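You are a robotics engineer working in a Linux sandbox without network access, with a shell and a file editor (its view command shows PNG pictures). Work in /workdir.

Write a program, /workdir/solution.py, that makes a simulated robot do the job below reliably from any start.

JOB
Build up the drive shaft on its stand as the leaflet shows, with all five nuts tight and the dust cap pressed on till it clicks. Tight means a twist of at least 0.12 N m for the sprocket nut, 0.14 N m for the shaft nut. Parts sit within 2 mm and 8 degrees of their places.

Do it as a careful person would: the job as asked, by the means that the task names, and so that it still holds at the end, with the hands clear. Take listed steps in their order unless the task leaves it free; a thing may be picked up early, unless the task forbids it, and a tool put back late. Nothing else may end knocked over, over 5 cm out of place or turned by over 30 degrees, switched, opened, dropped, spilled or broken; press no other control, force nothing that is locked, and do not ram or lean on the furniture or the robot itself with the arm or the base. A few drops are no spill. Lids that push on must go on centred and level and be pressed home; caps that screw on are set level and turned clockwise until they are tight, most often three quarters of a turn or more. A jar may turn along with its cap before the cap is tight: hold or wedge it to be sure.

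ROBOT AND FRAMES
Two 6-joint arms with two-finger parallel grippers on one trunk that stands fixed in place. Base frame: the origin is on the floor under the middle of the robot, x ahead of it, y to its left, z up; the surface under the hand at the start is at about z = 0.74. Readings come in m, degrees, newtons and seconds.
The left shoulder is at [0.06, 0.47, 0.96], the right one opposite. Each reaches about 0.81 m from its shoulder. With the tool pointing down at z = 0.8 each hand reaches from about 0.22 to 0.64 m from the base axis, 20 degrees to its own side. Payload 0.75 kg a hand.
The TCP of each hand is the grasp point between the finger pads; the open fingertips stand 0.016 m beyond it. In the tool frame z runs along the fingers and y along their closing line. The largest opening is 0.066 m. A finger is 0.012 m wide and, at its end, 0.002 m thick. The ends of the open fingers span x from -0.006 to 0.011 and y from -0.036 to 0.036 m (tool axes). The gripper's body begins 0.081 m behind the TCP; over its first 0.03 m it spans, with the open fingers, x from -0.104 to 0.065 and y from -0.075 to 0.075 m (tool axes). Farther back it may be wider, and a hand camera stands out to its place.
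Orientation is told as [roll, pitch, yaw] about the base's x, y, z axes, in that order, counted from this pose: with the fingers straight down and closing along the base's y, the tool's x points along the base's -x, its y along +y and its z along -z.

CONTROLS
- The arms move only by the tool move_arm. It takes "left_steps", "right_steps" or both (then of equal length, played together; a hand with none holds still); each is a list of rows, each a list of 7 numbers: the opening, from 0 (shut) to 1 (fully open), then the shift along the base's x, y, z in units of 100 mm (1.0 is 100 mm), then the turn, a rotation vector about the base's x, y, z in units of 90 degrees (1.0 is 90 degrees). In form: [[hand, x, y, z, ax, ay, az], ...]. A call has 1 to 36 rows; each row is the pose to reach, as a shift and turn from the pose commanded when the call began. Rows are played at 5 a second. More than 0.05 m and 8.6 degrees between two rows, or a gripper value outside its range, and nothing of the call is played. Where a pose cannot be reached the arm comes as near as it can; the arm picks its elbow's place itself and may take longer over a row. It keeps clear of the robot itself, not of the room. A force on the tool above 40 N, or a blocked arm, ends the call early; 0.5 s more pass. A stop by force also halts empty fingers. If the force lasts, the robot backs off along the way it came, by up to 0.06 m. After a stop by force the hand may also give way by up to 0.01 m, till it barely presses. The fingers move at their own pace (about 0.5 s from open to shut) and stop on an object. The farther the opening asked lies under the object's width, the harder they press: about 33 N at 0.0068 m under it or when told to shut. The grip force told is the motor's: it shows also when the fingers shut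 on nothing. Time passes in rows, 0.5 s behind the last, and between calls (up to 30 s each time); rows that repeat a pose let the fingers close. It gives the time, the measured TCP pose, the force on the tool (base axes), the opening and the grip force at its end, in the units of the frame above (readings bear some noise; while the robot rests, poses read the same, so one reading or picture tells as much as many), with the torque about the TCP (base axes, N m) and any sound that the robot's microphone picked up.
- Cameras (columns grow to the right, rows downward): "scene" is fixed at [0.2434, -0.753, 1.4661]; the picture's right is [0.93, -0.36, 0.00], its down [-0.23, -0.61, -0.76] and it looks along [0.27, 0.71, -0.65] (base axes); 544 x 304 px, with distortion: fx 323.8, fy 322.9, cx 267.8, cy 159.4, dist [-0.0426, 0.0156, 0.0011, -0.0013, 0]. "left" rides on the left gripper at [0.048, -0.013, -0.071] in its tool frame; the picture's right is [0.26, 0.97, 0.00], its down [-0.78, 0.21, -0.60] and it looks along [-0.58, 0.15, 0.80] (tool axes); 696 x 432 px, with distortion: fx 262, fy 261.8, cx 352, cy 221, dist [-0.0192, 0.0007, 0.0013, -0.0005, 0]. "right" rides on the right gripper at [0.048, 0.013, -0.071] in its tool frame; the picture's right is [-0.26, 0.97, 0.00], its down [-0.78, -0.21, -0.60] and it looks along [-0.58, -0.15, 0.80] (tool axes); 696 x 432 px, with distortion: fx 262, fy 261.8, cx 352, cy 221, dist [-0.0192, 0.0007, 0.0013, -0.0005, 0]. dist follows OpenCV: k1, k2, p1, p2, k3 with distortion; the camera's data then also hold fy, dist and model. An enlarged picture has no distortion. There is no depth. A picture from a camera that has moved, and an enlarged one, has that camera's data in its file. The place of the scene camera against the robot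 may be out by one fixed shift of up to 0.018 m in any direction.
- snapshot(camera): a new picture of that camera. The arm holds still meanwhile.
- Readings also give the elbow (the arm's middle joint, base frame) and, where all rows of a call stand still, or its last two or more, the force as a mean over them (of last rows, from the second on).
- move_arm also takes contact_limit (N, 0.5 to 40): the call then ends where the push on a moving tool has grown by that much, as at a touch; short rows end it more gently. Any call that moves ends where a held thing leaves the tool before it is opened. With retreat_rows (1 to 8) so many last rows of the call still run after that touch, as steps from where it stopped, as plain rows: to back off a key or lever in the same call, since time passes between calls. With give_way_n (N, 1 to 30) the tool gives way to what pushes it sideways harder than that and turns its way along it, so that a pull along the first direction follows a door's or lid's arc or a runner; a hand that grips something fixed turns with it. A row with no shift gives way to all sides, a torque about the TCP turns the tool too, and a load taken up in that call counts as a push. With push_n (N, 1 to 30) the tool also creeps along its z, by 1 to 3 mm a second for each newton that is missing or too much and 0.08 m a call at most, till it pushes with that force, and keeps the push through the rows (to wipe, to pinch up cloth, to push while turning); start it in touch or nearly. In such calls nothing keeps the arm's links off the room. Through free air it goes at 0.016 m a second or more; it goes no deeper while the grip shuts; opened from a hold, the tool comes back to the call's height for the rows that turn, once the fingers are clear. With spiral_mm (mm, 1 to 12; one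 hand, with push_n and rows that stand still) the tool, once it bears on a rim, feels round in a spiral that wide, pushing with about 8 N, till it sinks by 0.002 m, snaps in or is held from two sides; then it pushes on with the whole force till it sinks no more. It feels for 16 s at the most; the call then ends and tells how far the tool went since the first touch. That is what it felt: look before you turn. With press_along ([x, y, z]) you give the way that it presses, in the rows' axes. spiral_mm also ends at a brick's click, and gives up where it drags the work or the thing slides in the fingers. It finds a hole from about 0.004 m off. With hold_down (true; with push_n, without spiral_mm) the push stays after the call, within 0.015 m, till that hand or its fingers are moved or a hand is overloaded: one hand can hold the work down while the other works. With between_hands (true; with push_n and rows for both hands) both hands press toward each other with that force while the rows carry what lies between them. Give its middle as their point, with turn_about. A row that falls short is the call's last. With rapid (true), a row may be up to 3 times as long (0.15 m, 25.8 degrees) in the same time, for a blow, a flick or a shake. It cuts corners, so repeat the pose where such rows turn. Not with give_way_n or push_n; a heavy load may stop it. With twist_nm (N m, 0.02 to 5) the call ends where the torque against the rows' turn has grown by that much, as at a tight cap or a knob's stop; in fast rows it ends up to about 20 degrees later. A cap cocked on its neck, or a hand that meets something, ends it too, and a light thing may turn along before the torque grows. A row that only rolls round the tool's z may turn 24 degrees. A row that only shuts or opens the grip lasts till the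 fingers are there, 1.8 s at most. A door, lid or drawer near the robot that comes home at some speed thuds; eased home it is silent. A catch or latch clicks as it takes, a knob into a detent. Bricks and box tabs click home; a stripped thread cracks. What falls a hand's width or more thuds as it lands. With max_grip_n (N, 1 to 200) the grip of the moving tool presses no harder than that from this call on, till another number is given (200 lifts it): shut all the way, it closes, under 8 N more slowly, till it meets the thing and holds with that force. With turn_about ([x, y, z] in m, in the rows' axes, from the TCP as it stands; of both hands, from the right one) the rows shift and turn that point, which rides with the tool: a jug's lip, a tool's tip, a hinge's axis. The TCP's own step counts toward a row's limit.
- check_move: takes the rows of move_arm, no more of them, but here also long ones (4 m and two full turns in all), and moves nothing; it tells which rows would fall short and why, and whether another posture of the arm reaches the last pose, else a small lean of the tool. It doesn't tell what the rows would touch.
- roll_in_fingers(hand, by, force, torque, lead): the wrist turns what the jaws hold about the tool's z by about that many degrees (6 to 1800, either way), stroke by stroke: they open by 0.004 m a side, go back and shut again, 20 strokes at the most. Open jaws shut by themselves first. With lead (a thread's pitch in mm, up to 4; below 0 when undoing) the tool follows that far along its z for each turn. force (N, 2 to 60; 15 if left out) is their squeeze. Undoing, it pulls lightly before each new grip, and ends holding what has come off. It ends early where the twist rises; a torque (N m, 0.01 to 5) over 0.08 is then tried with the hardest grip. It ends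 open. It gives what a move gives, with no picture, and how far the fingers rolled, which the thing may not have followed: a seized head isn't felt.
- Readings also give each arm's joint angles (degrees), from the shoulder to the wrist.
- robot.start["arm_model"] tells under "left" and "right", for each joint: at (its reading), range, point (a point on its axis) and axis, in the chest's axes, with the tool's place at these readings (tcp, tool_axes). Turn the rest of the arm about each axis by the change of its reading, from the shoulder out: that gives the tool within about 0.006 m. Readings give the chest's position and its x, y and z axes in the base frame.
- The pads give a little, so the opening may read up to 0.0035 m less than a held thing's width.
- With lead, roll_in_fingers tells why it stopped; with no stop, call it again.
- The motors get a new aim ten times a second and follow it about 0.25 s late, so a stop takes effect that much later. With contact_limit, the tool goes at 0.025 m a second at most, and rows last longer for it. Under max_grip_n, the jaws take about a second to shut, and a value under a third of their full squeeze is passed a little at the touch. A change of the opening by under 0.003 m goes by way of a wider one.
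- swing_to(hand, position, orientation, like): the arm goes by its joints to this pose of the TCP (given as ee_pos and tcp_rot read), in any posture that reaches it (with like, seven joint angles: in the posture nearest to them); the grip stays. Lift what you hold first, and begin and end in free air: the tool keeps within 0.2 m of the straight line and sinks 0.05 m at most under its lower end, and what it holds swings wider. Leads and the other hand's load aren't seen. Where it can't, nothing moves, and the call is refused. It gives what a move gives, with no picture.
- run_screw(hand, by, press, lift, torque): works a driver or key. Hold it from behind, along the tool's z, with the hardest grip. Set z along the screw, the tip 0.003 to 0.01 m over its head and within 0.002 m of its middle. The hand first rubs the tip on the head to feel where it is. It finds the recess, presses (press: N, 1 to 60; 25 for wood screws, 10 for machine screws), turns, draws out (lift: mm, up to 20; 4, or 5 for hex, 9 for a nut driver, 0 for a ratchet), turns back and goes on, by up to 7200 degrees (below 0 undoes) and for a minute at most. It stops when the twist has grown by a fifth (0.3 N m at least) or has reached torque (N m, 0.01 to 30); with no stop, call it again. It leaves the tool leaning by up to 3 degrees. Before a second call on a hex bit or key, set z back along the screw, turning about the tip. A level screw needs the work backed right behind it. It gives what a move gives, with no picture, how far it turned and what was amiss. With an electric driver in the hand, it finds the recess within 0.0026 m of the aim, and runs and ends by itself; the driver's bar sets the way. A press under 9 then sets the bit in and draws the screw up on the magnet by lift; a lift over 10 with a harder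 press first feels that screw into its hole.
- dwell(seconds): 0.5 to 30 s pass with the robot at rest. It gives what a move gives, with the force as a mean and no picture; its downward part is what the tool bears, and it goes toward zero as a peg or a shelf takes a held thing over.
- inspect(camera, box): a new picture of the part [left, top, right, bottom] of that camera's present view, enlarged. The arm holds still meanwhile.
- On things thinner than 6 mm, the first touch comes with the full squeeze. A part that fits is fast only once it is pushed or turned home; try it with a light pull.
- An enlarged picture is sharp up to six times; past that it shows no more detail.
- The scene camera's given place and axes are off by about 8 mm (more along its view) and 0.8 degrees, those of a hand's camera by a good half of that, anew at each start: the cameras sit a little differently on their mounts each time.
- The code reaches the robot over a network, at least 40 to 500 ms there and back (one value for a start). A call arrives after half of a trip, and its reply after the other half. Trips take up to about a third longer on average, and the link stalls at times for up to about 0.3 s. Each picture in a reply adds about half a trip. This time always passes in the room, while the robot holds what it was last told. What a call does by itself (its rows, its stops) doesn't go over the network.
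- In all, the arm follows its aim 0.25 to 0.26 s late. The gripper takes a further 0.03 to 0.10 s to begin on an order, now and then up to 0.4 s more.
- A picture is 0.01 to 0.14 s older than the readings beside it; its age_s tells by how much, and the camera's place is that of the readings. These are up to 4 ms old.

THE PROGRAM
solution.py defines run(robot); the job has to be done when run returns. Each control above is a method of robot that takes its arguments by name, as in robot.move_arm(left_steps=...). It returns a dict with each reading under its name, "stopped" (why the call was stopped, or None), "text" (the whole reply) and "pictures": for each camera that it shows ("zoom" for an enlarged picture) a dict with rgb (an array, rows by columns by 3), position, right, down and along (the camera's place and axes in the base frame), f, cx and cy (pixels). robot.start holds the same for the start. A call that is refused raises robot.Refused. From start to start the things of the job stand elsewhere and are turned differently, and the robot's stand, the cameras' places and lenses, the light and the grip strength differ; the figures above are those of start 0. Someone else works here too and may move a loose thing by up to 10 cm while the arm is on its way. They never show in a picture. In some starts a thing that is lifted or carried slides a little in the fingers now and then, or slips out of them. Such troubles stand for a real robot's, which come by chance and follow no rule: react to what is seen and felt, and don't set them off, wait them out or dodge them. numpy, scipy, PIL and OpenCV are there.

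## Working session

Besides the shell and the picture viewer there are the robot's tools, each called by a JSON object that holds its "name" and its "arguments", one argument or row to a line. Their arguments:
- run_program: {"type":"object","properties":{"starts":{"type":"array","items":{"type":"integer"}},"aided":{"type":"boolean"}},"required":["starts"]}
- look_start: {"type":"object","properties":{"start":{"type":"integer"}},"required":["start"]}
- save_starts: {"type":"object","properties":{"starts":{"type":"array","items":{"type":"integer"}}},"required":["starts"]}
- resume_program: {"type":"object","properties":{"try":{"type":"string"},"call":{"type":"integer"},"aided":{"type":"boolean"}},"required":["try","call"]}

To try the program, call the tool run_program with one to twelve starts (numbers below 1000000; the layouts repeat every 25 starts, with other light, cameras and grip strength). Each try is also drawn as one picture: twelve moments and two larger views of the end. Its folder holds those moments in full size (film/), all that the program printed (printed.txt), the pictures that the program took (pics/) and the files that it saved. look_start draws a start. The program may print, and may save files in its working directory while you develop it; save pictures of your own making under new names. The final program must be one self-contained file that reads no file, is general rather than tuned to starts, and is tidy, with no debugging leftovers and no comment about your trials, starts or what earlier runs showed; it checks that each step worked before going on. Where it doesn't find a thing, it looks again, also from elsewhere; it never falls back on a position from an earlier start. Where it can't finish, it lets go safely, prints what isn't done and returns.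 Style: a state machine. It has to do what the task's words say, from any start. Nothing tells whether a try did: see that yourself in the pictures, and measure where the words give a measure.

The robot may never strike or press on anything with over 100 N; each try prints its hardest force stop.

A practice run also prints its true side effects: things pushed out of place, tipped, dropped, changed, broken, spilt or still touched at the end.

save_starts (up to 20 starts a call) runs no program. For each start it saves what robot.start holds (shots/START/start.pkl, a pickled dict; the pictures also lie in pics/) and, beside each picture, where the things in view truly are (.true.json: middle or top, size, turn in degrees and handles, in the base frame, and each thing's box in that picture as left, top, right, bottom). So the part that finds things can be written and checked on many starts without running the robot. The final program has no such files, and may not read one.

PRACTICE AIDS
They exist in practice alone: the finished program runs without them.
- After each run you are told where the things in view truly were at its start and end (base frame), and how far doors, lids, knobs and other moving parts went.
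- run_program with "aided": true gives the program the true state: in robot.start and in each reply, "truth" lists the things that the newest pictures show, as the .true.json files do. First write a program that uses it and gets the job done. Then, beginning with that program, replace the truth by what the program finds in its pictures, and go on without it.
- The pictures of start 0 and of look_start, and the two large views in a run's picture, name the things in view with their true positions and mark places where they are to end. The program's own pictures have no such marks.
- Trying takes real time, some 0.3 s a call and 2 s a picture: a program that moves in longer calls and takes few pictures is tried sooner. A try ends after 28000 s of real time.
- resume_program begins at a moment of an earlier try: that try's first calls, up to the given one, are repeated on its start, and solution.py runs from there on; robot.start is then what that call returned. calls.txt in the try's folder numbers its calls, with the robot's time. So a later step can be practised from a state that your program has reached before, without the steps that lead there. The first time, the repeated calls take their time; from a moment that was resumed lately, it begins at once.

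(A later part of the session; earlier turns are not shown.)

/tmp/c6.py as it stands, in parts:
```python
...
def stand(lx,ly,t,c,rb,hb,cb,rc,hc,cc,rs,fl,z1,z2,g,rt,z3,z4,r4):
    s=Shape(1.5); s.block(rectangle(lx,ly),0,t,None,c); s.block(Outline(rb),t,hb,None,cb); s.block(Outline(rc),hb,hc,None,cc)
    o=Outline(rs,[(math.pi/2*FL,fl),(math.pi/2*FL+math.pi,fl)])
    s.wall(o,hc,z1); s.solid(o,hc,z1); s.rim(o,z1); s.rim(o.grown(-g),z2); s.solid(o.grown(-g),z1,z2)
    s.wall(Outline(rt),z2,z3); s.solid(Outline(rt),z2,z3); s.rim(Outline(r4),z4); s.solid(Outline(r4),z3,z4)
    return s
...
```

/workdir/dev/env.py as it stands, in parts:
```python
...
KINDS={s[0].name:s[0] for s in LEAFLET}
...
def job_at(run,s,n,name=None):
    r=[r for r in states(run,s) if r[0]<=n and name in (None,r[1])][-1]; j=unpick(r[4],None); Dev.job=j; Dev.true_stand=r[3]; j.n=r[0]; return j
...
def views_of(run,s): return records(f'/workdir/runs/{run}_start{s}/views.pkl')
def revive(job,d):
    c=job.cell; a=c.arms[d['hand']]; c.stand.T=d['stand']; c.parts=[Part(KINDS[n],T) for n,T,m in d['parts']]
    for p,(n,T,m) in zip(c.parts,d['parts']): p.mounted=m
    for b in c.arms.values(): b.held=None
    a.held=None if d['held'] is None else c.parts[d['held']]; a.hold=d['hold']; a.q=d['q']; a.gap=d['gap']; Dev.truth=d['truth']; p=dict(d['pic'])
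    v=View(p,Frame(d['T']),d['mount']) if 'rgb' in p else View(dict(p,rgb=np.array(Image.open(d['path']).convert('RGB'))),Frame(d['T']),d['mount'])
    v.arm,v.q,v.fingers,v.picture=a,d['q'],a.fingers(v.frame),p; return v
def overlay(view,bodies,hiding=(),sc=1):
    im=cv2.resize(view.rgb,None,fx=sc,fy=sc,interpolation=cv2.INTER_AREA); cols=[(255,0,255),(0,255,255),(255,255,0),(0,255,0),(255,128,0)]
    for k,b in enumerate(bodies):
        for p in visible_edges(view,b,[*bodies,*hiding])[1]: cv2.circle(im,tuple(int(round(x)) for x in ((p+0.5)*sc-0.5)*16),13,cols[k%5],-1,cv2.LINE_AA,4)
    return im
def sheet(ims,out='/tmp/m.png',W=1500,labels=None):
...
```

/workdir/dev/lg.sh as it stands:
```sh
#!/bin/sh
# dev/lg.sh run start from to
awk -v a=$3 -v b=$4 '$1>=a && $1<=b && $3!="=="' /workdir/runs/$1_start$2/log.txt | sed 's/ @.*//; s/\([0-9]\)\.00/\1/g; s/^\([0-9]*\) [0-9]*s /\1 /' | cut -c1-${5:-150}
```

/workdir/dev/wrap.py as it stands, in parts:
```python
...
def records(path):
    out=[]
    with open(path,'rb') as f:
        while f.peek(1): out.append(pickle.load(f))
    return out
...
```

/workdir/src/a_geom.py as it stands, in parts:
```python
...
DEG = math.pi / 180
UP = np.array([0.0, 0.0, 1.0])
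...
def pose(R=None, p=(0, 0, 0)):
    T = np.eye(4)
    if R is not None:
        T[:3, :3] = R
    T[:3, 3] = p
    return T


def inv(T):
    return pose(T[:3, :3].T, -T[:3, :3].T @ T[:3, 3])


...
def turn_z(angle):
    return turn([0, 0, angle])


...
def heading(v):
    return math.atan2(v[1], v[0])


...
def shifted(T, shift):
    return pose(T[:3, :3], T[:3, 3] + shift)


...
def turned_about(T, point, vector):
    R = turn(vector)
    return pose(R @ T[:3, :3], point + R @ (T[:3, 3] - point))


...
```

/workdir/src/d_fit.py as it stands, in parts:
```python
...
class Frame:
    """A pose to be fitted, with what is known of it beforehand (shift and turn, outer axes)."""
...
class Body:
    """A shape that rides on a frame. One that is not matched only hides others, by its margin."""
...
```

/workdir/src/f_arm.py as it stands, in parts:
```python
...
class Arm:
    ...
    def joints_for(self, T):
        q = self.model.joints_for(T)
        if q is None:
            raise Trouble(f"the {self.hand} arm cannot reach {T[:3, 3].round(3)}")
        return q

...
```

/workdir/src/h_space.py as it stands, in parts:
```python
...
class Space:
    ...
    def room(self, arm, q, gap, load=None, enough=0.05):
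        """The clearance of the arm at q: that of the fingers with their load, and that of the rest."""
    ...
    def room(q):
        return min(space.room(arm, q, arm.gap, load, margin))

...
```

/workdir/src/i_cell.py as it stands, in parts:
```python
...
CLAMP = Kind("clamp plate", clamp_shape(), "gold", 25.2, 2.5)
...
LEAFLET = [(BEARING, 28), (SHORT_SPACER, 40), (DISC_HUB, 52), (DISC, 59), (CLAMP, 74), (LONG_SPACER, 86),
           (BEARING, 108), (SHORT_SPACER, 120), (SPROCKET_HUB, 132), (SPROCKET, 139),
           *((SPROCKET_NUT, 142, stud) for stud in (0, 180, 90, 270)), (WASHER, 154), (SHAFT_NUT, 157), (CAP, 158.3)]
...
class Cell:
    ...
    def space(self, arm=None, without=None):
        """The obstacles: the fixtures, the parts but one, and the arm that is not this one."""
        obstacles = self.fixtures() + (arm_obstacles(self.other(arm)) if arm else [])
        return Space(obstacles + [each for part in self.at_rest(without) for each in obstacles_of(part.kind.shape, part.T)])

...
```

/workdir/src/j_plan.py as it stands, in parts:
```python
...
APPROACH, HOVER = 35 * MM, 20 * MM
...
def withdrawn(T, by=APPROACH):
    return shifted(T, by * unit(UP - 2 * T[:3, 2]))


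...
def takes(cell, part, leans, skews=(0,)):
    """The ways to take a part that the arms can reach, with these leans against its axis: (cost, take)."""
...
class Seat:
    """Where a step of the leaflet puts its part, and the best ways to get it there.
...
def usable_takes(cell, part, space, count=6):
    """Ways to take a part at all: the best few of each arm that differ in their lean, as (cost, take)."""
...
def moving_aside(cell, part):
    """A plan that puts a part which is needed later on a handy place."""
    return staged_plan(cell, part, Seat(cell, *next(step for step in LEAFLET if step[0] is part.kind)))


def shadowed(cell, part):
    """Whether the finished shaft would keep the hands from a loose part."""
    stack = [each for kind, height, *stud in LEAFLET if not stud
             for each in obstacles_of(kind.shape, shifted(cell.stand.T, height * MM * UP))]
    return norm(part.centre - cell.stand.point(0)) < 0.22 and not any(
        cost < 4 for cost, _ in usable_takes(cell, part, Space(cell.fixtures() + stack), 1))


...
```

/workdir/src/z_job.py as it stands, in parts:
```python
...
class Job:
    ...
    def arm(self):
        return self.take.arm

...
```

```bash
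cd /workdir; dev/lg.sh 030 53 186 313 110 | head -8; echo; dev/lg.sh 030 54 149 214 118 | grep -v 'peek\| top\|carry'; echo; dev/lg.sh 030 58 122 146 110 | grep -v 'peek\| top\|carry'
```

```text
189 mounted 0.55 [-0.3 0.6 -0.2 0.0 0.1 -3.4] 58.76 err[-0.3 0.6 0.3] tilt 0/0 yaw-0
189 TROUBLE Lost the clamp plate is not where it was
313 END real 1330 cpu 60

150 lower 104 [-0.4 -0.2 2.1 0.0 -0.4 -0.4] [0.9 -1.5 0.3]
151 lower 85 [0.8 1.9 0.5 0.2 0.1 0.0] [-1.8 2.5 -0.7]
152 lower 23 [-0.6 -0.3 2.6 -0.2 -0.3 -0.3] [0.8 -1.3 0.4]
153 lower 0.50 [1.6 -3.8 14.5 -0.7 -1.4 -0.9] [-3.5 5.1 4.7]
154 ease 0 -0.40 [0.2 0.1 2.1]
155 ease 2.50 -0.63 [-5.0 7.7 0.0]
156 ease 5 -6.14 [-5.6 8.9 -2.3]
160 mounted 0.61 [-0.3 0.7 -0.3 -0.0 0.0 -4.9] 58.70 err[-0.3 0.7 0.2] tilt 0/0 yaw-0
160 plan clamp plate 5.35 right 60 [634.0 -81.8 755.7] [360.8 -17.4 751.0]
163 seen 0.49 [0.4 -0.9 -0.5 -0.1 -1.5 0.0] err[-1.3 -2.1 0.1] tilt 27/27
164 down [-0.4 -0.2 1.0 0.2 0.0 -0.1] [0.2 0.9 2.3]
164 settled [-0.4 -0.2 1.0 0.2 0.0 -0.1]
165 closed 24.10 24.90 [-0.1 -0.0 0.9 0.2 -0.2 -0.2]
167 hold 0.57 [-0.5 -0.1 1.4 0.2 -1.1 -0.3] 24.10 err[-1.0 -2.0 -0.4] tilt 26/26
168 STOPPED stopped in row 9 (right hand): the held thing left the tool; the commanded pose is now the measured one
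168 TROUBLE Stopped the right arm was stopped: stopped in row 9 (right hand): the held thing left the tool; the comman
174 found clamp plate 0.62 [590.2 -116.3 756.9] 0
174 plan clamp plate 0.94 right 35 [590.2 -116.3 756.9] None
176 seen 0.52 [-1.5 -0.8 0.0 0.0 0.0 -0.0] err[-0.9 -1.5 -0.1] tilt 0/0
177 down [-1.7 0.3 -0.3 -0.2 0.1 0.2] [1.6 1.3 1.2]
177 settled [-1.7 0.3 -0.3 -0.2 0.1 0.2]
178 closed 24.70 25 [-1.9 -0.0 -1.3 -0.1 0.1 -0.0]
180 hold 0.59 [-1.6 -0.1 -1.1 -0.3 0.3 0.2] 24.70 err[-0.4 -2.0 0.1] tilt 1/0
181 STOPPED stopped in row 9 (right hand): the held thing left the tool; the commanded pose is now the measured one
181 TROUBLE Stopped the right arm was stopped: stopped in row 9 (right hand): the held thing left the tool; the comman
187 found clamp plate 0.60 [585.3 -111.6 756.9] 0
187 plan clamp plate 1.17 right 35 [585.3 -111.6 756.9] None
189 seen 0.53 [0.1 -0.0 0.0 0.0 0.0 -0.0] err[-1.2 -2.1 -0.1] tilt 0/0
190 down [7.6 3.9 12.3 -0.3 -1.3 1.2] [0.5 0.9 1.9]
190 TROUBLE Trouble the fingers do not get down beside the clamp plate
191 plan clamp plate 2 right 35 [585.4 -111.6 756.9] None
193 seen 0.54 [-0.2 -0.1 0.0 0.0 0.0 -0.0] err[-1.4 -2.1 -0.1] tilt 0/0
194 down [2.0 0.7 4.1 0.1 0.3 0.2] [-5.5 -4.4 2.7]
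196 settled [0.5 -0.8 -0.4 -0.1 0.1 -0.0]
197 closed 24.40 25.10 [0.0 -0.7 -0.8 -0.2 0.2 -0.1]
199 hold 0.58 [-0.9 -0.2 -0.5 0.0 0.0 -0.0] 24.40 err[-1.6 -2.3 0.2] tilt 1/0
201 hold 0.62 [0.2 0.0 -0.1 -0.1 0.2 0.1] 24.40 err[-0.9 -1.4 0.5] tilt 2/2
204 lower 89 [0.2 -0.6 -2.7 -0.3 0.3 -0.1] [0.4 0.8 2.8]
205 lower 70 [1.7 0.2 5.7 -0.2 -0.2 -0.0] [-2.2 -1.9 9.0]
206 ease 0 -3.18 [-4.7 -3.5 11.9]
208 lower 8 [17.7 6.7 56.7 3.2 -4.6 -0.0] [-12.0 -12.9 32.7]
209 ease 0 3.17 [11.8 11.7 -5.0]
210 ease 6 4.15 [12.1 15.1 -0.3]
211 ease -6 3.87 [5.9 3.7 1.1]
211 TROUBLE Caught the clamp plate has caught on an edge
214 hold 0.29 [2.9 1.2 4.3 -1.1 22.5 1.2] 21.30 err[4.2 16.8 -11.9] tilt 24/20
214 TROUBLE Trouble the clamp plate is not seen in the fingers

123 lower 111 [0.1 0.4 2.3 -0.1 -0.4 0.2] [1.1 -0.8 1.9]
124 lower 92 [1.0 -0.2 7.1 0.2 -0.8 -0.0] [-0.8 -1.0 6.2]
125 ease 0 -0.37 [-2.4 0.1 7.8]
126 ease 2.50 0.18 [-8.7 9.1 4.4]
127 ease 5 -0.38 [-8.1 8.5 3.7]
128 ease 7.50 -0.33 [-8.7 9.5 4.9]
129 ease -2.50 -0.84 [1.1 -4.4 3.5]
130 ease -5 -0.76 [3.6 -5.4 3.5]
131 ease -7.50 -0.86 [2.3 -5.4 3.3]
131 TROUBLE Caught the red disc hub has caught on an edge
134 hold 0.55 [0.2 0.1 -0.4 -1.5 2.9 -0.3] 26.80 err[-1.0 0.1 0.0] tilt 3/2 yaw-0
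137 lower 111 [-1.1 -2.8 1.9 0.1 -0.3 -0.2] [0.2 -0.2 1.8]
138 lower 92 [0.1 -1.4 8.8 0.6 -0.8 -0.5] [-4.7 -0.2 8.5]
139 ease 0 -0.09 [-3.3 -1.1 9.3]
140 ease 2.50 -0.37 [-10.2 8.0 5.3]
141 ease 5 -0.64 [-12.3 10.9 6.7]
142 ease 7.50 -0.81 [-10.9 10.0 4.2]
143 ease -2.50 -1.47 [2.4 -6.9 1.7]
144 ease -5 -1.52 [0.5 -4.4 2.7]
145 ease -7.50 -1.52 [0.7 -4.6 3.4]
145 TROUBLE Caught the red disc hub has caught on an edge
```

```bash
cd /workdir; f() { dev/lg.sh 030 $1 $2 $3 ${4:-112} | grep -v "peek\| top\|carry\| step \| spin \| grip ${5}"; echo; }; f 51 215 226; f 55 111 119; f 55 325 341; f 58 336 340; f 58 394 415;  f 58 488 496; f 57 343 356
```

```text
216 lower 89 [0.1 -0.6 0.3 0.3 0.2 -0.1] [0.5 -0.9 2.1]
217 lower 70 [2.1 0.0 6.7 0.0 -0.7 -0.2] [-1.6 0.8 8.4]
218 ease 0 -0.28 [-4.2 3.1 9.9]
219 ease 6 -3.65 [-7.1 8.2 4.8]
221 STOPPED stopped in row 10 (left hand): the force on the tool passed its limit at 42 N (the readings are from
221 TROUBLE Stopped the left arm was stopped: stopped in row 10 (left hand): the force on the tool passed its li
224 hold 0.53 [2.0 0.2 -4.7 -0.9 17.8 1.1] 24.30 err[1.9 0.3 -1.2] tilt 18/20

111 ease 6 -4.61 [-7.0 8.8 1.8]
113 lower 42 [1.3 0.4 7.2 -0.2 -0.8 0.4] [-2.8 2.7 8.3]
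114 ease 0 -2.10 [-6.8 7.0 8.4]
115 ease 6 -3.28 [-9.2 12.4 6.9]
116 TROUBLE Caught the short spacer sticks on its way down
117 STOPPED stopped in row 12 (left hand): the force on the tool passed its limit at 40 N (the readings are from
117 TROUBLE Stopped the left arm was stopped: stopped in row 12 (left hand): the force on the tool passed its li

325 hold 0.59 [0.0 0.1 0.1 0.0 -0.0 0.0] 45 err[-0.9 1.3 1.0] tilt 1/1 yaw+1
329 lower 104 [0.6 -0.6 -0.2 0.3 -0.1 -0.1] [-0.2 -0.6 -0.7]
330 lower 85 [1.9 -0.6 -0.0 0.3 -0.1 -0.2] [0.2 -1.3 -1.1]
331 lower 23 [2.3 -1.1 0.2 0.3 -0.3 0.3] [-0.4 -0.6 -0.7]
332 lower 0.50 [6.0 -2.9 14.2 -0.1 -1.5 -0.3] [-2.0 2.0 7.8]
333 ease 0 0.01 [1.1 -1.3 4.9]
334 ease 2.50 0.24 [-3.3 6.3 3.2]
335 ease 5 0.21 [-3.5 6.4 3.8]
336 ease 7.50 0.28 [-3.1 6.7 2.9]
337 ease -2.50 0.14 [5.1 -8.8 -1.3]
338 ease -5 0.05 [6.3 -7.8 -0.8]
339 ease -7.50 0.11 [5.4 -8.0 -3.3]
339 TROUBLE Caught the brake disc has caught on an edge

338 seen 0.07 [5.2 -4.0 0.0 0.0 0.0 -28.8] err[-41.7 33.6 -0.5] tilt 0/0 yaw-29
338 TROUBLE Lost the chain sprocket is not where it was

397 lower 0.50 [-1.0 1.2 3.4 0.1 -0.4 0.0] [1.1 -0.5 2.8]
398 pressed [0.7 0.4 2.3 -0.3 -0.8 -0.0] [-1.9 0.6 3.2]
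398 TROUBLE Caught the sprocket nut does not meet its thread
401 hold 0.68 [-0.0 0.0 -0.0 0.1 -0.1 -0.1] 16 err[0.0 0.4 0.5] tilt 1/0 yaw+30
402 wheel 0.52 [-1.1 1.1 0.0] 0.58
407 lower 0.50 [1.2 -1.1 3.8 -0.1 -0.2 0.0] [1.6 -0.1 2.3]
408 ease 0 -1.66 [1.0 -0.5 5.5]
409 ease 6 -1.62 [-8.1 6.3 2.9]
410 ease -6 -1.27 [9.2 -7.5 2.1]
410 TROUBLE Caught the sprocket nut has caught on an edge
413 hold 0.66 [0.0 -0.0 0.1 0.1 0.0 -0.0] 16 err[0.2 -0.3 -0.1] tilt 0/0 yaw+30
414 wheel 0.52 [-1.3 1.0 -0.1] -0.96
414 TROUBLE Trouble the sprocket nut has shifted in the fingers

492 wheel 0.07 [2.4 -0.5 0.2] -1.09
492 TROUBLE Trouble the sprocket is not seen in its place
494 wheel 0.06 [1.3 1.0 -0.4] 2.68
494 TROUBLE Trouble the sprocket is not seen in its place
496 END real 2211 cpu 81

344 settled [-0.5 -0.5 -0.7 0.5 0.2 0.2]
345 closed 24.20 33.20 [0.3 -1.0 -0.6 0.4 0.1 0.2]
347 hold 0.31 [3.5 -0.9 3.9 19.4 22.9 16.2] 24.20 err[-1.6 -1.2 -1.9] tilt 23/91
347 TROUBLE Trouble the sprocket nut is not seen in the fingers
350 hold 0.34 [3.4 -1.8 1.9 23.8 32.4 15.8] 24.20 err[-4.0 0.0 -0.0] tilt 33/89
351 wheel 0.52 [0.0 0.2 0.1] 0.03
351 TROUBLE Trouble the sprocket nut has shifted in the fingers
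354 hold 0.50 [-2.4 -2.2 9.7 0.6 1.2 -0.1] 24.20 err[0.8 -7.1 -2.1] tilt 0/90
355 wheel 0.31 [0.8 0.7 -0.3] -0.44
355 TROUBLE Trouble the sprocket is not seen in its place
```

```bash
cd /workdir; f() { dev/lg.sh 030 $1 $2 $3 ${4:-112} | grep -v "peek\| top\|carry\| step \| grip ${5}"; echo; }; f 58 468 491; f 57 338 343;  f 57 495 503; f 56 558 566; f 56 712 720; grep -h ' down ' runs/030_start5?/log.txt | grep -v TROUBLE | awk '{gsub(/[][]/,""); printf "%.0f ", $6}' | tr ' ' '\n' | sort -n | uniq -c | awk '{printf "%s:%s ", $2,$1}'; echo; grep -h 'round wedged\|round stiff' runs/030_start5?/log.txt | awk '{printf "%s %s; ", $4,$7}'
```

```text
468 lower 0.50 [1.0 -0.4 3.3 -0.1 -0.4 -0.0] [-2.3 1.8 2.1]
469 pressed [3.7 -0.3 0.1 -0.4 -0.9 0.1] [3.7 -2.4 5.8]
470 turned [2.5 -0.1 6.2 -0.5 -0.3 0.0] [-6.5 2.7 0.5] [-0.1 -0.3 0.0]
474 wheel 0.46 [-0.8 1.1 -0.2] 3.48
474 mounted 0.62 [1.1 1.1 -0.5 -0.3 -0.3 18.6] 149.02 err[0.2 -0.8 -0.8] tilt 0/0 yaw+29
474 wrench left 30 60 3 11.64
477 wheel 0.53 [-0.8 1.0 -0.5] 0.03
477 mounted 0.64 [0.9 1.7 0.5 0.1 -0.2 0.6] 149.53 err[0.0 -0.3 -0.5] tilt 1/0 yaw+30
482 spin 24 974.84 16.50 28.10 0.09 [-10.8 6.3 0.6] [-0.7 2.1 -4.7]
483 spin 24 854.84 16.50 26.60 0.05 [-9.0 4.2 -0.1] [-0.9 2.8 -5.5]
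484 spin 24 734.84 16.50 27.90 0.09 [-8.6 4.5 0.8] [-0.8 3.0 -5.0]
485 spin 24 614.84 16.50 27.70 0.14 [-9.6 4.7 0.4] [-1.3 2.4 -4.9]
486 spin 24 494.84 16.50 27.80 0.06 [-10.6 6.7 0.2] [-1.4 1.8 -4.1]
487 spin 24 374.84 11.20 0 0.07 [-10.6 6.5 -1.3] [-2.3 2.0 -5.4]
488 spin 24 254.84 11.20 0 0.07 [-11.3 5.0 -1.2] [-0.4 3.3 -5.5]
489 spin 24 134.84 11.20 0.10 0.06 [-10.5 5.7 -0.9] [-3.0 1.9 -6.7]
490 spin 24 14.84 11.20 0.10 0.03 [-9.4 5.1 -0.2] [-2.1 1.3 -5.9]

338 mounted 0.53 [0.1 -0.0 0.2 0.1 -0.0 0.3] 139.15 err[0.1 -0.1 0.7] tilt 0/0 yaw+1
338 plan sprocket nut 0.65 left 40 [462.9 1.3 763.4] None
341 seen 0.60 [-1.0 0.0 0.0 0.0 0.0 0.7] err[-0.3 0.0 0.4] tilt 0/0 yaw-30
342 down [-3.3 -6.7 4.6 -0.6 -0.4 -0.5] [-0.6 0.6 1.5]

496 wheel 0.48 [-0.0 -0.1 0.1] 1.20
496 mounted 0.53 [0.8 -0.4 -0.7 0.7 0.8 27.6] 146.09 err[0.7 -0.6 -0.5] tilt 1/0 yaw-29
496 round None 6.16 3.80 3.27
497 spin 22 873.46 18.60 32.80 0.06 [-8.9 4.4 0.0] [0.1 -0.9 -0.2]
499 wheel 0.49 [-0.2 -0.4 0.0] -1.61
499 mounted 0.53 [0.9 -1.1 0.3 -0.2 -0.2 26.2] 146.04 err[0.6 -0.6 -0.5] tilt 1/0 yaw-29
499 round None 3.27 3.03 3.23
500 spin 32 727.24 18.30 33.40 0.08 [-10.1 3.8 0.3] [-3.2 -5.3 0.9]
502 wheel 0.12 [1.4 1.0 0.2] -0.07
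502 TROUBLE Trouble the sprocket is not seen in its place

558 seen 0.63 [0.3 0.5 0.0 0.0 0.0 -0.6] err[-3.2 1.9 0.4] tilt 0/0 yaw+30
559 down [-2.0 -0.7 2.8 -0.5 0.2 0.3] [1.2 1.0 2.3]
562 settled [0.8 1.0 0.7 0.1 -0.4 -0.3]
563 closed 24.60 19.70 [0.6 0.9 0.6 0.1 -0.4 -0.4]
565 hold 0.32 [2.9 -1.0 4.0 1.6 32.5 3.8] 24.60 err[-2.8 -2.5 0.3] tilt 32/90
565 TROUBLE Trouble the sprocket nut is not seen in the fingers

712 down [0.4 1.5 1.6 0.0 0.1 0.3] [-5.4 8.7 3.6]
718 settled [-0.6 0.9 -3.6 0.3 0.0 -0.0]
719 closed 40.10 20.60 [-1.1 0.5 -3.3 0.1 0.1 -0.0]
719 TROUBLE Trouble the fingers have missed the shaft washer

-4:1 -3:2 -2:5 -1:14 -0:17 0:21 1:32 2:18 3:12 4:4 5:2 6:2 7:1 12:1 
wedged -0.34; wedged -0.01; wedged 0.35; wedged 0.14; wedged 0.16; wedged 0.20; wedged 0.59; wedged 0.15; wedged 0.50; wedged 0.55; wedged 0.22; wedged 0.58; wedged 0.18; wedged 0.16; wedged 0.24; wedged 0.46; 
```

```bash
cd /workdir; cat > /tmp/v.py <<'E'
exec(open('/workdir/dev/env.py').read())
def vpath(run,s,n):
    calls=[l.split()[-1] for l in open(f'/workdir/runs/{run}_start{s}/calls.txt')]
    return sum(c in('inspect','snapshot') for c in calls[:n])
for s in (50,): print(sorted(os.listdir(f'/workdir/runs/030_start{s}/pics'))[6:14], [ (d['n'],vpath('030',s,d['n'])) for d in views_of('030',s)[:3]], [ (d['n'],vpath('030',s,d['n'])) for d in views_of('030',s)[-1:]],sorted(os.listdir(f'/workdir/runs/030_start{s}/pics'))[-2:])
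E
python3 /tmp/v.py; head -3 runs/030_start50/calls.txt; ls runs/030_start57/o_*
```

```text
['003_zoom.json', '003_zoom.png', '009_zoom.json', '009_zoom.png', '012_left.json', '012_left.png', '015_zoom.json', '015_zoom.png'] [(66, 29), (73, 30), (75, 31)] [(732, 174)] ['789_zoom.json', '789_zoom.png']
1 2.2 s move_arm
2 3.5 s move_arm
3 3.6 s inspect
runs/030_start57/o_0132_mounted.jpg
runs/030_start57/o_0347_hold.jpg
runs/030_start57/o_0350_hold.jpg
runs/030_start57/o_0355_wheel.jpg
runs/030_start57/o_0359_wheel.jpg
runs/030_start57/o_0370_mounted.jpg
runs/030_start57/o_0370_wheel.jpg
runs/030_start57/o_0374_mounted.jpg
runs/030_start57/o_0378_mounted.jpg
runs/030_start57/o_0382_mounted.jpg
runs/030_start57/o_0502_wheel.jpg
runs/030_start57/o_0504_wheel.jpg
runs/030_start57/o_0581_mounted.jpg
runs/030_start57/o_0678_wheel.jpg
runs/030_start57/o_0688_wheel.jpg
runs/030_start57/o_0700_wheel.jpg
runs/030_start57/o_0717_mounted.jpg
runs/030_start57/o_0717_wheel.jpg
runs/030_start57/o_0720_wheel.jpg
runs/030_start57/o_0722_wheel.jpg
runs/030_start57/o_0726_wheel.jpg
runs/030_start57/o_0730_wheel.jpg
runs/030_start57/o_0734_wheel.jpg
runs/030_start57/o_0819_seen.jpg
runs/030_start57/o_0845_wheel.jpg
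runs/030_start57/o_0857_hold.jpg
runs/030_start57/o_0860_hold.jpg
runs/030_start57/o_0863_hold.jpg
runs/030_start57/o_0866_hold.jpg
runs/030_start57/o_0869_hold.jpg
runs/030_start57/o_0872_hold.jpg
runs/030_start57/o_0875_hold.jpg
runs/030_start57/o_0878_hold.jpg
runs/030_start57/o_0881_hold.jpg
runs/030_start57/o_0884_hold.jpg
```

```bash
cd /workdir; for s in 50 51 52 53 54 55 56 57 58 59; do stat -c '%y' runs/030_start$s/log.txt | cut -c12-19; done | tr '\n' ' '; echo; ls /tmp | head -5; python3 - <<'E'
import re,collections
for s in (56,59):
    rows=[(int(m[1]),int(m[2]),m[3],int(m[5]),int(m[6])) for m in (re.match(r'(\d+) (\d+)s == (\w+) (\d+) real (\d+) cpu (\d+)',l) for l in open(f'runs/030_start{s}/log.txt')) if m]
    t=collections.defaultdict(lambda:[0,0,0,0])
    for a,b in zip(rows,rows[1:]):
        for k,i in enumerate((0,1,3,4)): t[a[2]][k]+=b[i]-a[i]
    print(s,' '.join(f'{k}:{v[0]}c/{v[1]}s/{v[2]}r' for k,v in t.items()))
E
for s in 50 51 52 56 57 59; do grep -B4 'round wedged' runs/030_start$s/log.txt | awk -v s=$s '/ step | grip /{printf "%s/%s/%s ", $5,$6,$7} /round/{printf "| "}' | sed 's/0\//\//g'; grep -h wrench runs/030_start$s/log.txt | tail -1 | awk '{print "shut",$8}'; done; dev/lg.sh 030 57 478 497 100 | grep -v wheel | tail -12
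```

```text
22:57:20 22:54:43 23:08:12 22:13:31 22:10:46 22:36:34 23:18:28 23:11:33 22:29:40 23:14:32 
a.py
a1.py
a2.py
a3.py
a4.py
56 calibrate:34c/60s/85r plan:0c/0s/38r search:65c/73s/143r approach:47c/179s/237r pick:116c/129s/339r carry:23c/95s/172r align:116c/82s/225r mount:144c/212s/833r check:34c/22s/70r advance:0c/0s/0r recover:9c/18s/37r screw:245c/688s/2997r
59 calibrate:34c/77s/97r plan:0c/0s/30r search:328c/551s/837r approach:33c/147s/200r pick:84c/129s/360r carry:19c/94s/174r align:90c/102s/250r mount:117c/221s/766r check:29c/40s/91r advance:0c/0s/0r recover:4c/9s/23r screw:145c/446s/2109r
16.7/18.6/0.20 17.7/29.5/0.21 | shut 11.81
16.9/20.2/0.33 18.1/24.2/0.25 | 16.5/20.2/0.28 17.9/25.9/0.26 | 16.4/19.0/0.08 17.5/21.4/0.36 | shut 12.51
16.8/20.6/0.26 18.2/25.0/0.18 | 16.8/20.6/0.35 18.4/25.4/0.19 | shut 12.45
16.8/20.3/0.28 18.1/19.8/0.25 | 17.0/19.9/0.34 18.4/20.2/0.22 | 16.6/20.0/0.27 17.6/19.9/0.22 | 16.8/15.3/0.19 18.3/18.5/0.17 | 18.8/20.0/0.31 20.4/20.6/0.24 | shut 12.20
16.8/19.8/0.28 17.4/32.7/0.27 | 16.5/20.2/0.34 17.8/24.9/0.24 | shut 12.38
17.0/21.1/0.31 18.3/25.0/0.25 | 17.0/21.1/0.34 18.0/25.4/0.22 | 16.5/20.2/0.25 17.7/22.7/0.19 | shut 11.42
482 mounted 0.50 [0.2 -1.1 0.8 -0.1 -0.7 0.4] 149.69 err[-0.1 0.1 0.5] tilt 1/0 yaw-29
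488 HEARD thud
488 spin 31 971.58 16.20 19.60 0.08 [-11.3 4.9 0.5] [-0.0 -0.6 -1.5]
489 spin 24 851.58 16.20 19.80 0.07 [-8.9 5.3 0.2] [-0.1 -1.0 -1.2]
490 spin 24 731.58 16.20 19.60 0.07 [-8.0 5.5 0.1] [-0.2 -0.6 -1.2]
491 spin 24 611.58 16.20 19.40 0.06 [-5.3 2.4 0.3] [0.2 -0.5 -1.5]
492 spin 24 491.58 16.20 20 0.09 [-10.0 5.0 -0.3] [-0.0 -0.1 -1.4]
493 spin 24 371.58 17.60 34 0.08 [-9.6 4.5 -0.2] [-0.2 -0.5 -0.9]
494 spin 24 251.58 18.40 33.30 0.06 [-9.3 5.3 -0.2] [0.1 -0.1 -1.6]
496 mounted 0.53 [0.8 -0.4 -0.7 0.7 0.8 27.6] 146.09 err[0.7 -0.6 -0.5] tilt 1/0 yaw-29
496 round None 6.16 3.80 3.27
497 spin 22 873.46 18.60 32.80 0.06 [-8.9 4.4 0.0] [0.1 -0.9 -0.2]
```

```bash
cd /workdir; cat >> dev/env.py <<'E'
def views_of(run,s):
    base=f'/workdir/runs/{run}_start{s}'; V=records(base+'/views.pkl'); calls=[l.split()[-1] for l in open(base+'/calls.txt')]
    pics=[p for p in sorted(glob.glob(base+'/pics/*.png'),key=lambda p:int(os.path.basename(p).split('_')[0])) if not os.path.basename(p).startswith('000')]
    for d in V: d['path']=pics[sum(c in('inspect','snapshot') for c in calls[:d['n']])-1-max(0,sum(c in('inspect','snapshot') for c in calls)-len(pics))]
    return V
def view_at(run,s,n,tag=None):
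    d=[d for d in views_of(run,s) if d['n']==n and tag in (None,d['tag'])][-1]; j=job_at(run,s,n); return j,d,revive(j,d)
def montage(items,sc=.7,W=1500):
    ims=[];labs=[]
    for run,s,n,tag in items:
        j,d,v=view_at(run,s,n,tag); ims.append(overlay(v,[Body(KINDS[d['kind']].shape,Frame(d['found']))],[],sc)[::-1,::-1].copy()); labs.append(f"{s}/{n} {d['tag']} {d['score']:.2f}")
    sheet(ims,labels=labs,W=W)
E
python3 -c "
exec(open('/workdir/dev/env.py').read())
montage([('030',57,496,'mounted'),('030',57,499,'mounted'),('030',50,598,'wheel'),('030',57,347,'hold'),('030',56,565,'hold'),('030',58,477,'mounted')])"
```

```text
(no output)
```

View /tmp/m.png

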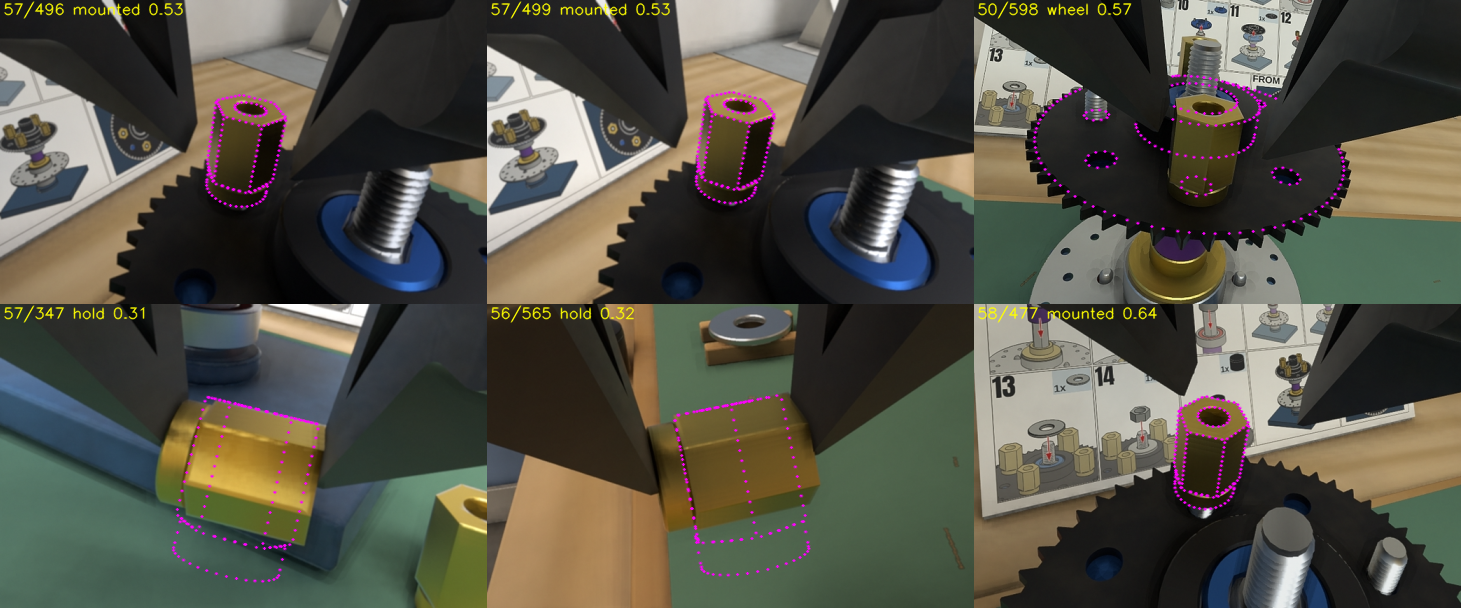

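```bash
cd /workdir; cat > /tmp/v.py <<'E'
exec(open('/workdir/dev/env.py').read())
def why(j,tag,target=None):
    a=j.arm; seat=Seat(j.cell,*LEAFLET[j.done]); grip=inv(a.hold); az=heading(grip[:,1])-math.pi/2; out=[]
    for T in [target] if target is not None else [seat.T@pose(turn_z(f*DEG-az)) for f in range(-180,180,10)]:
        hand=T@grip; ends=[turned_about(hand,seat.T[:3,3],-x*UP) for x in np.unique(np.linspace(0,seat.twist,4))]
        qs=[a.model.joints_for(X) for X in [shifted(hand,(seat.rise+HOVER)*UP)]+ends+[withdrawn(ends[-1],.021)]]
        if any(q is None for q in qs): continue
        qs=np.array(qs)/DEG; r=np.array([seat.space.room(a,a.model.joints_for(X),seat.kind.width+.008) for X in ends]).min(0)*1e3
        out.append(f'f{(heading(hand[:,1])-math.pi/2)/DEG:.0f} j2<{qs[:,1].max():.0f} j3>{qs[:,2].min():.0f} j5>{qs[:,4].min():.0f} room {r[0]:.1f}/{r[1]:.0f}')
    print(tag,a.hand,'lean %.0f'%(j.take.lean/DEG),out[:5])
why(job_at('030',50,431,'carry'),'50/431')
j=job_at('030',52,401,'align'); why(j,'52/401',j.target)
j=job_at('030',58,414,'align'); why(j,'58/414',j.target)
j=job_at('030',53,189,'plan'); c=j.cell; p=[p for p in c.parts if p.kind is CLAMP][0]; print(p.centre,p.vetted,math.acos(p.T[2,2])/DEG,c.stand.T[:3,3])
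for n in (189,160,110):
    j=job_at('030',53,n,'plan'); c=j.cell; p=[p for p in c.parts if p.kind is CLAMP][0]
    print(j.n,j.done,p.vetted,shadowed(c,p),[(round(x,1),t.arm.hand[0],round(t.lean/DEG)) for x,t in usable_takes(c,p,c.space())])
    if n==160: print(moving_aside(c,p)[:2])
o=takes(c,p,range(-75,76,5)); print(len(o),[(round(x,1),t.arm.hand[0],round(t.lean/DEG),(t.arm.model.joints_for(t.hand)/DEG).round()) for x,t in sorted(o,key=lambda x:x[0])[:40:8]])
E
OMP_NUM_THREADS=1 python3 /tmp/v.py
```

```text
50/431 right lean 45 ['f41 j2<60 j3>27 j5>35 room 0.3/33', 'f51 j2<51 j3>45 j5>35 room 0.3/33', 'f61 j2<46 j3>54 j5>34 room 0.3/35', 'f71 j2<46 j3>51 j5>34 room 0.3/36', 'f81 j2<51 j3>41 j5>35 room 0.3/38']
52/401 right lean 40 ['f60 j2<46 j3>52 j5>37 room 1.6/42']
58/414 left lean 35 ['f-19 j2<41 j3>59 j5>44 room 3.4/45']Traceback (most recent call last):
  File "/tmp/v.py", line 14, in <module>
    j=job_at('030',53,189,'plan'); c=j.cell; p=[p for p in c.parts if p.kind is CLAMP][0]; print(p.centre,p.vetted,math.acos(p.T[2,2])/DEG,c.stand.T[:3,3])
                                               ~~~~~~~~~~~~~~~~~~~~~~~~~~~~~~~~~~~~~~~^^^
IndexError: list index out of range
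```

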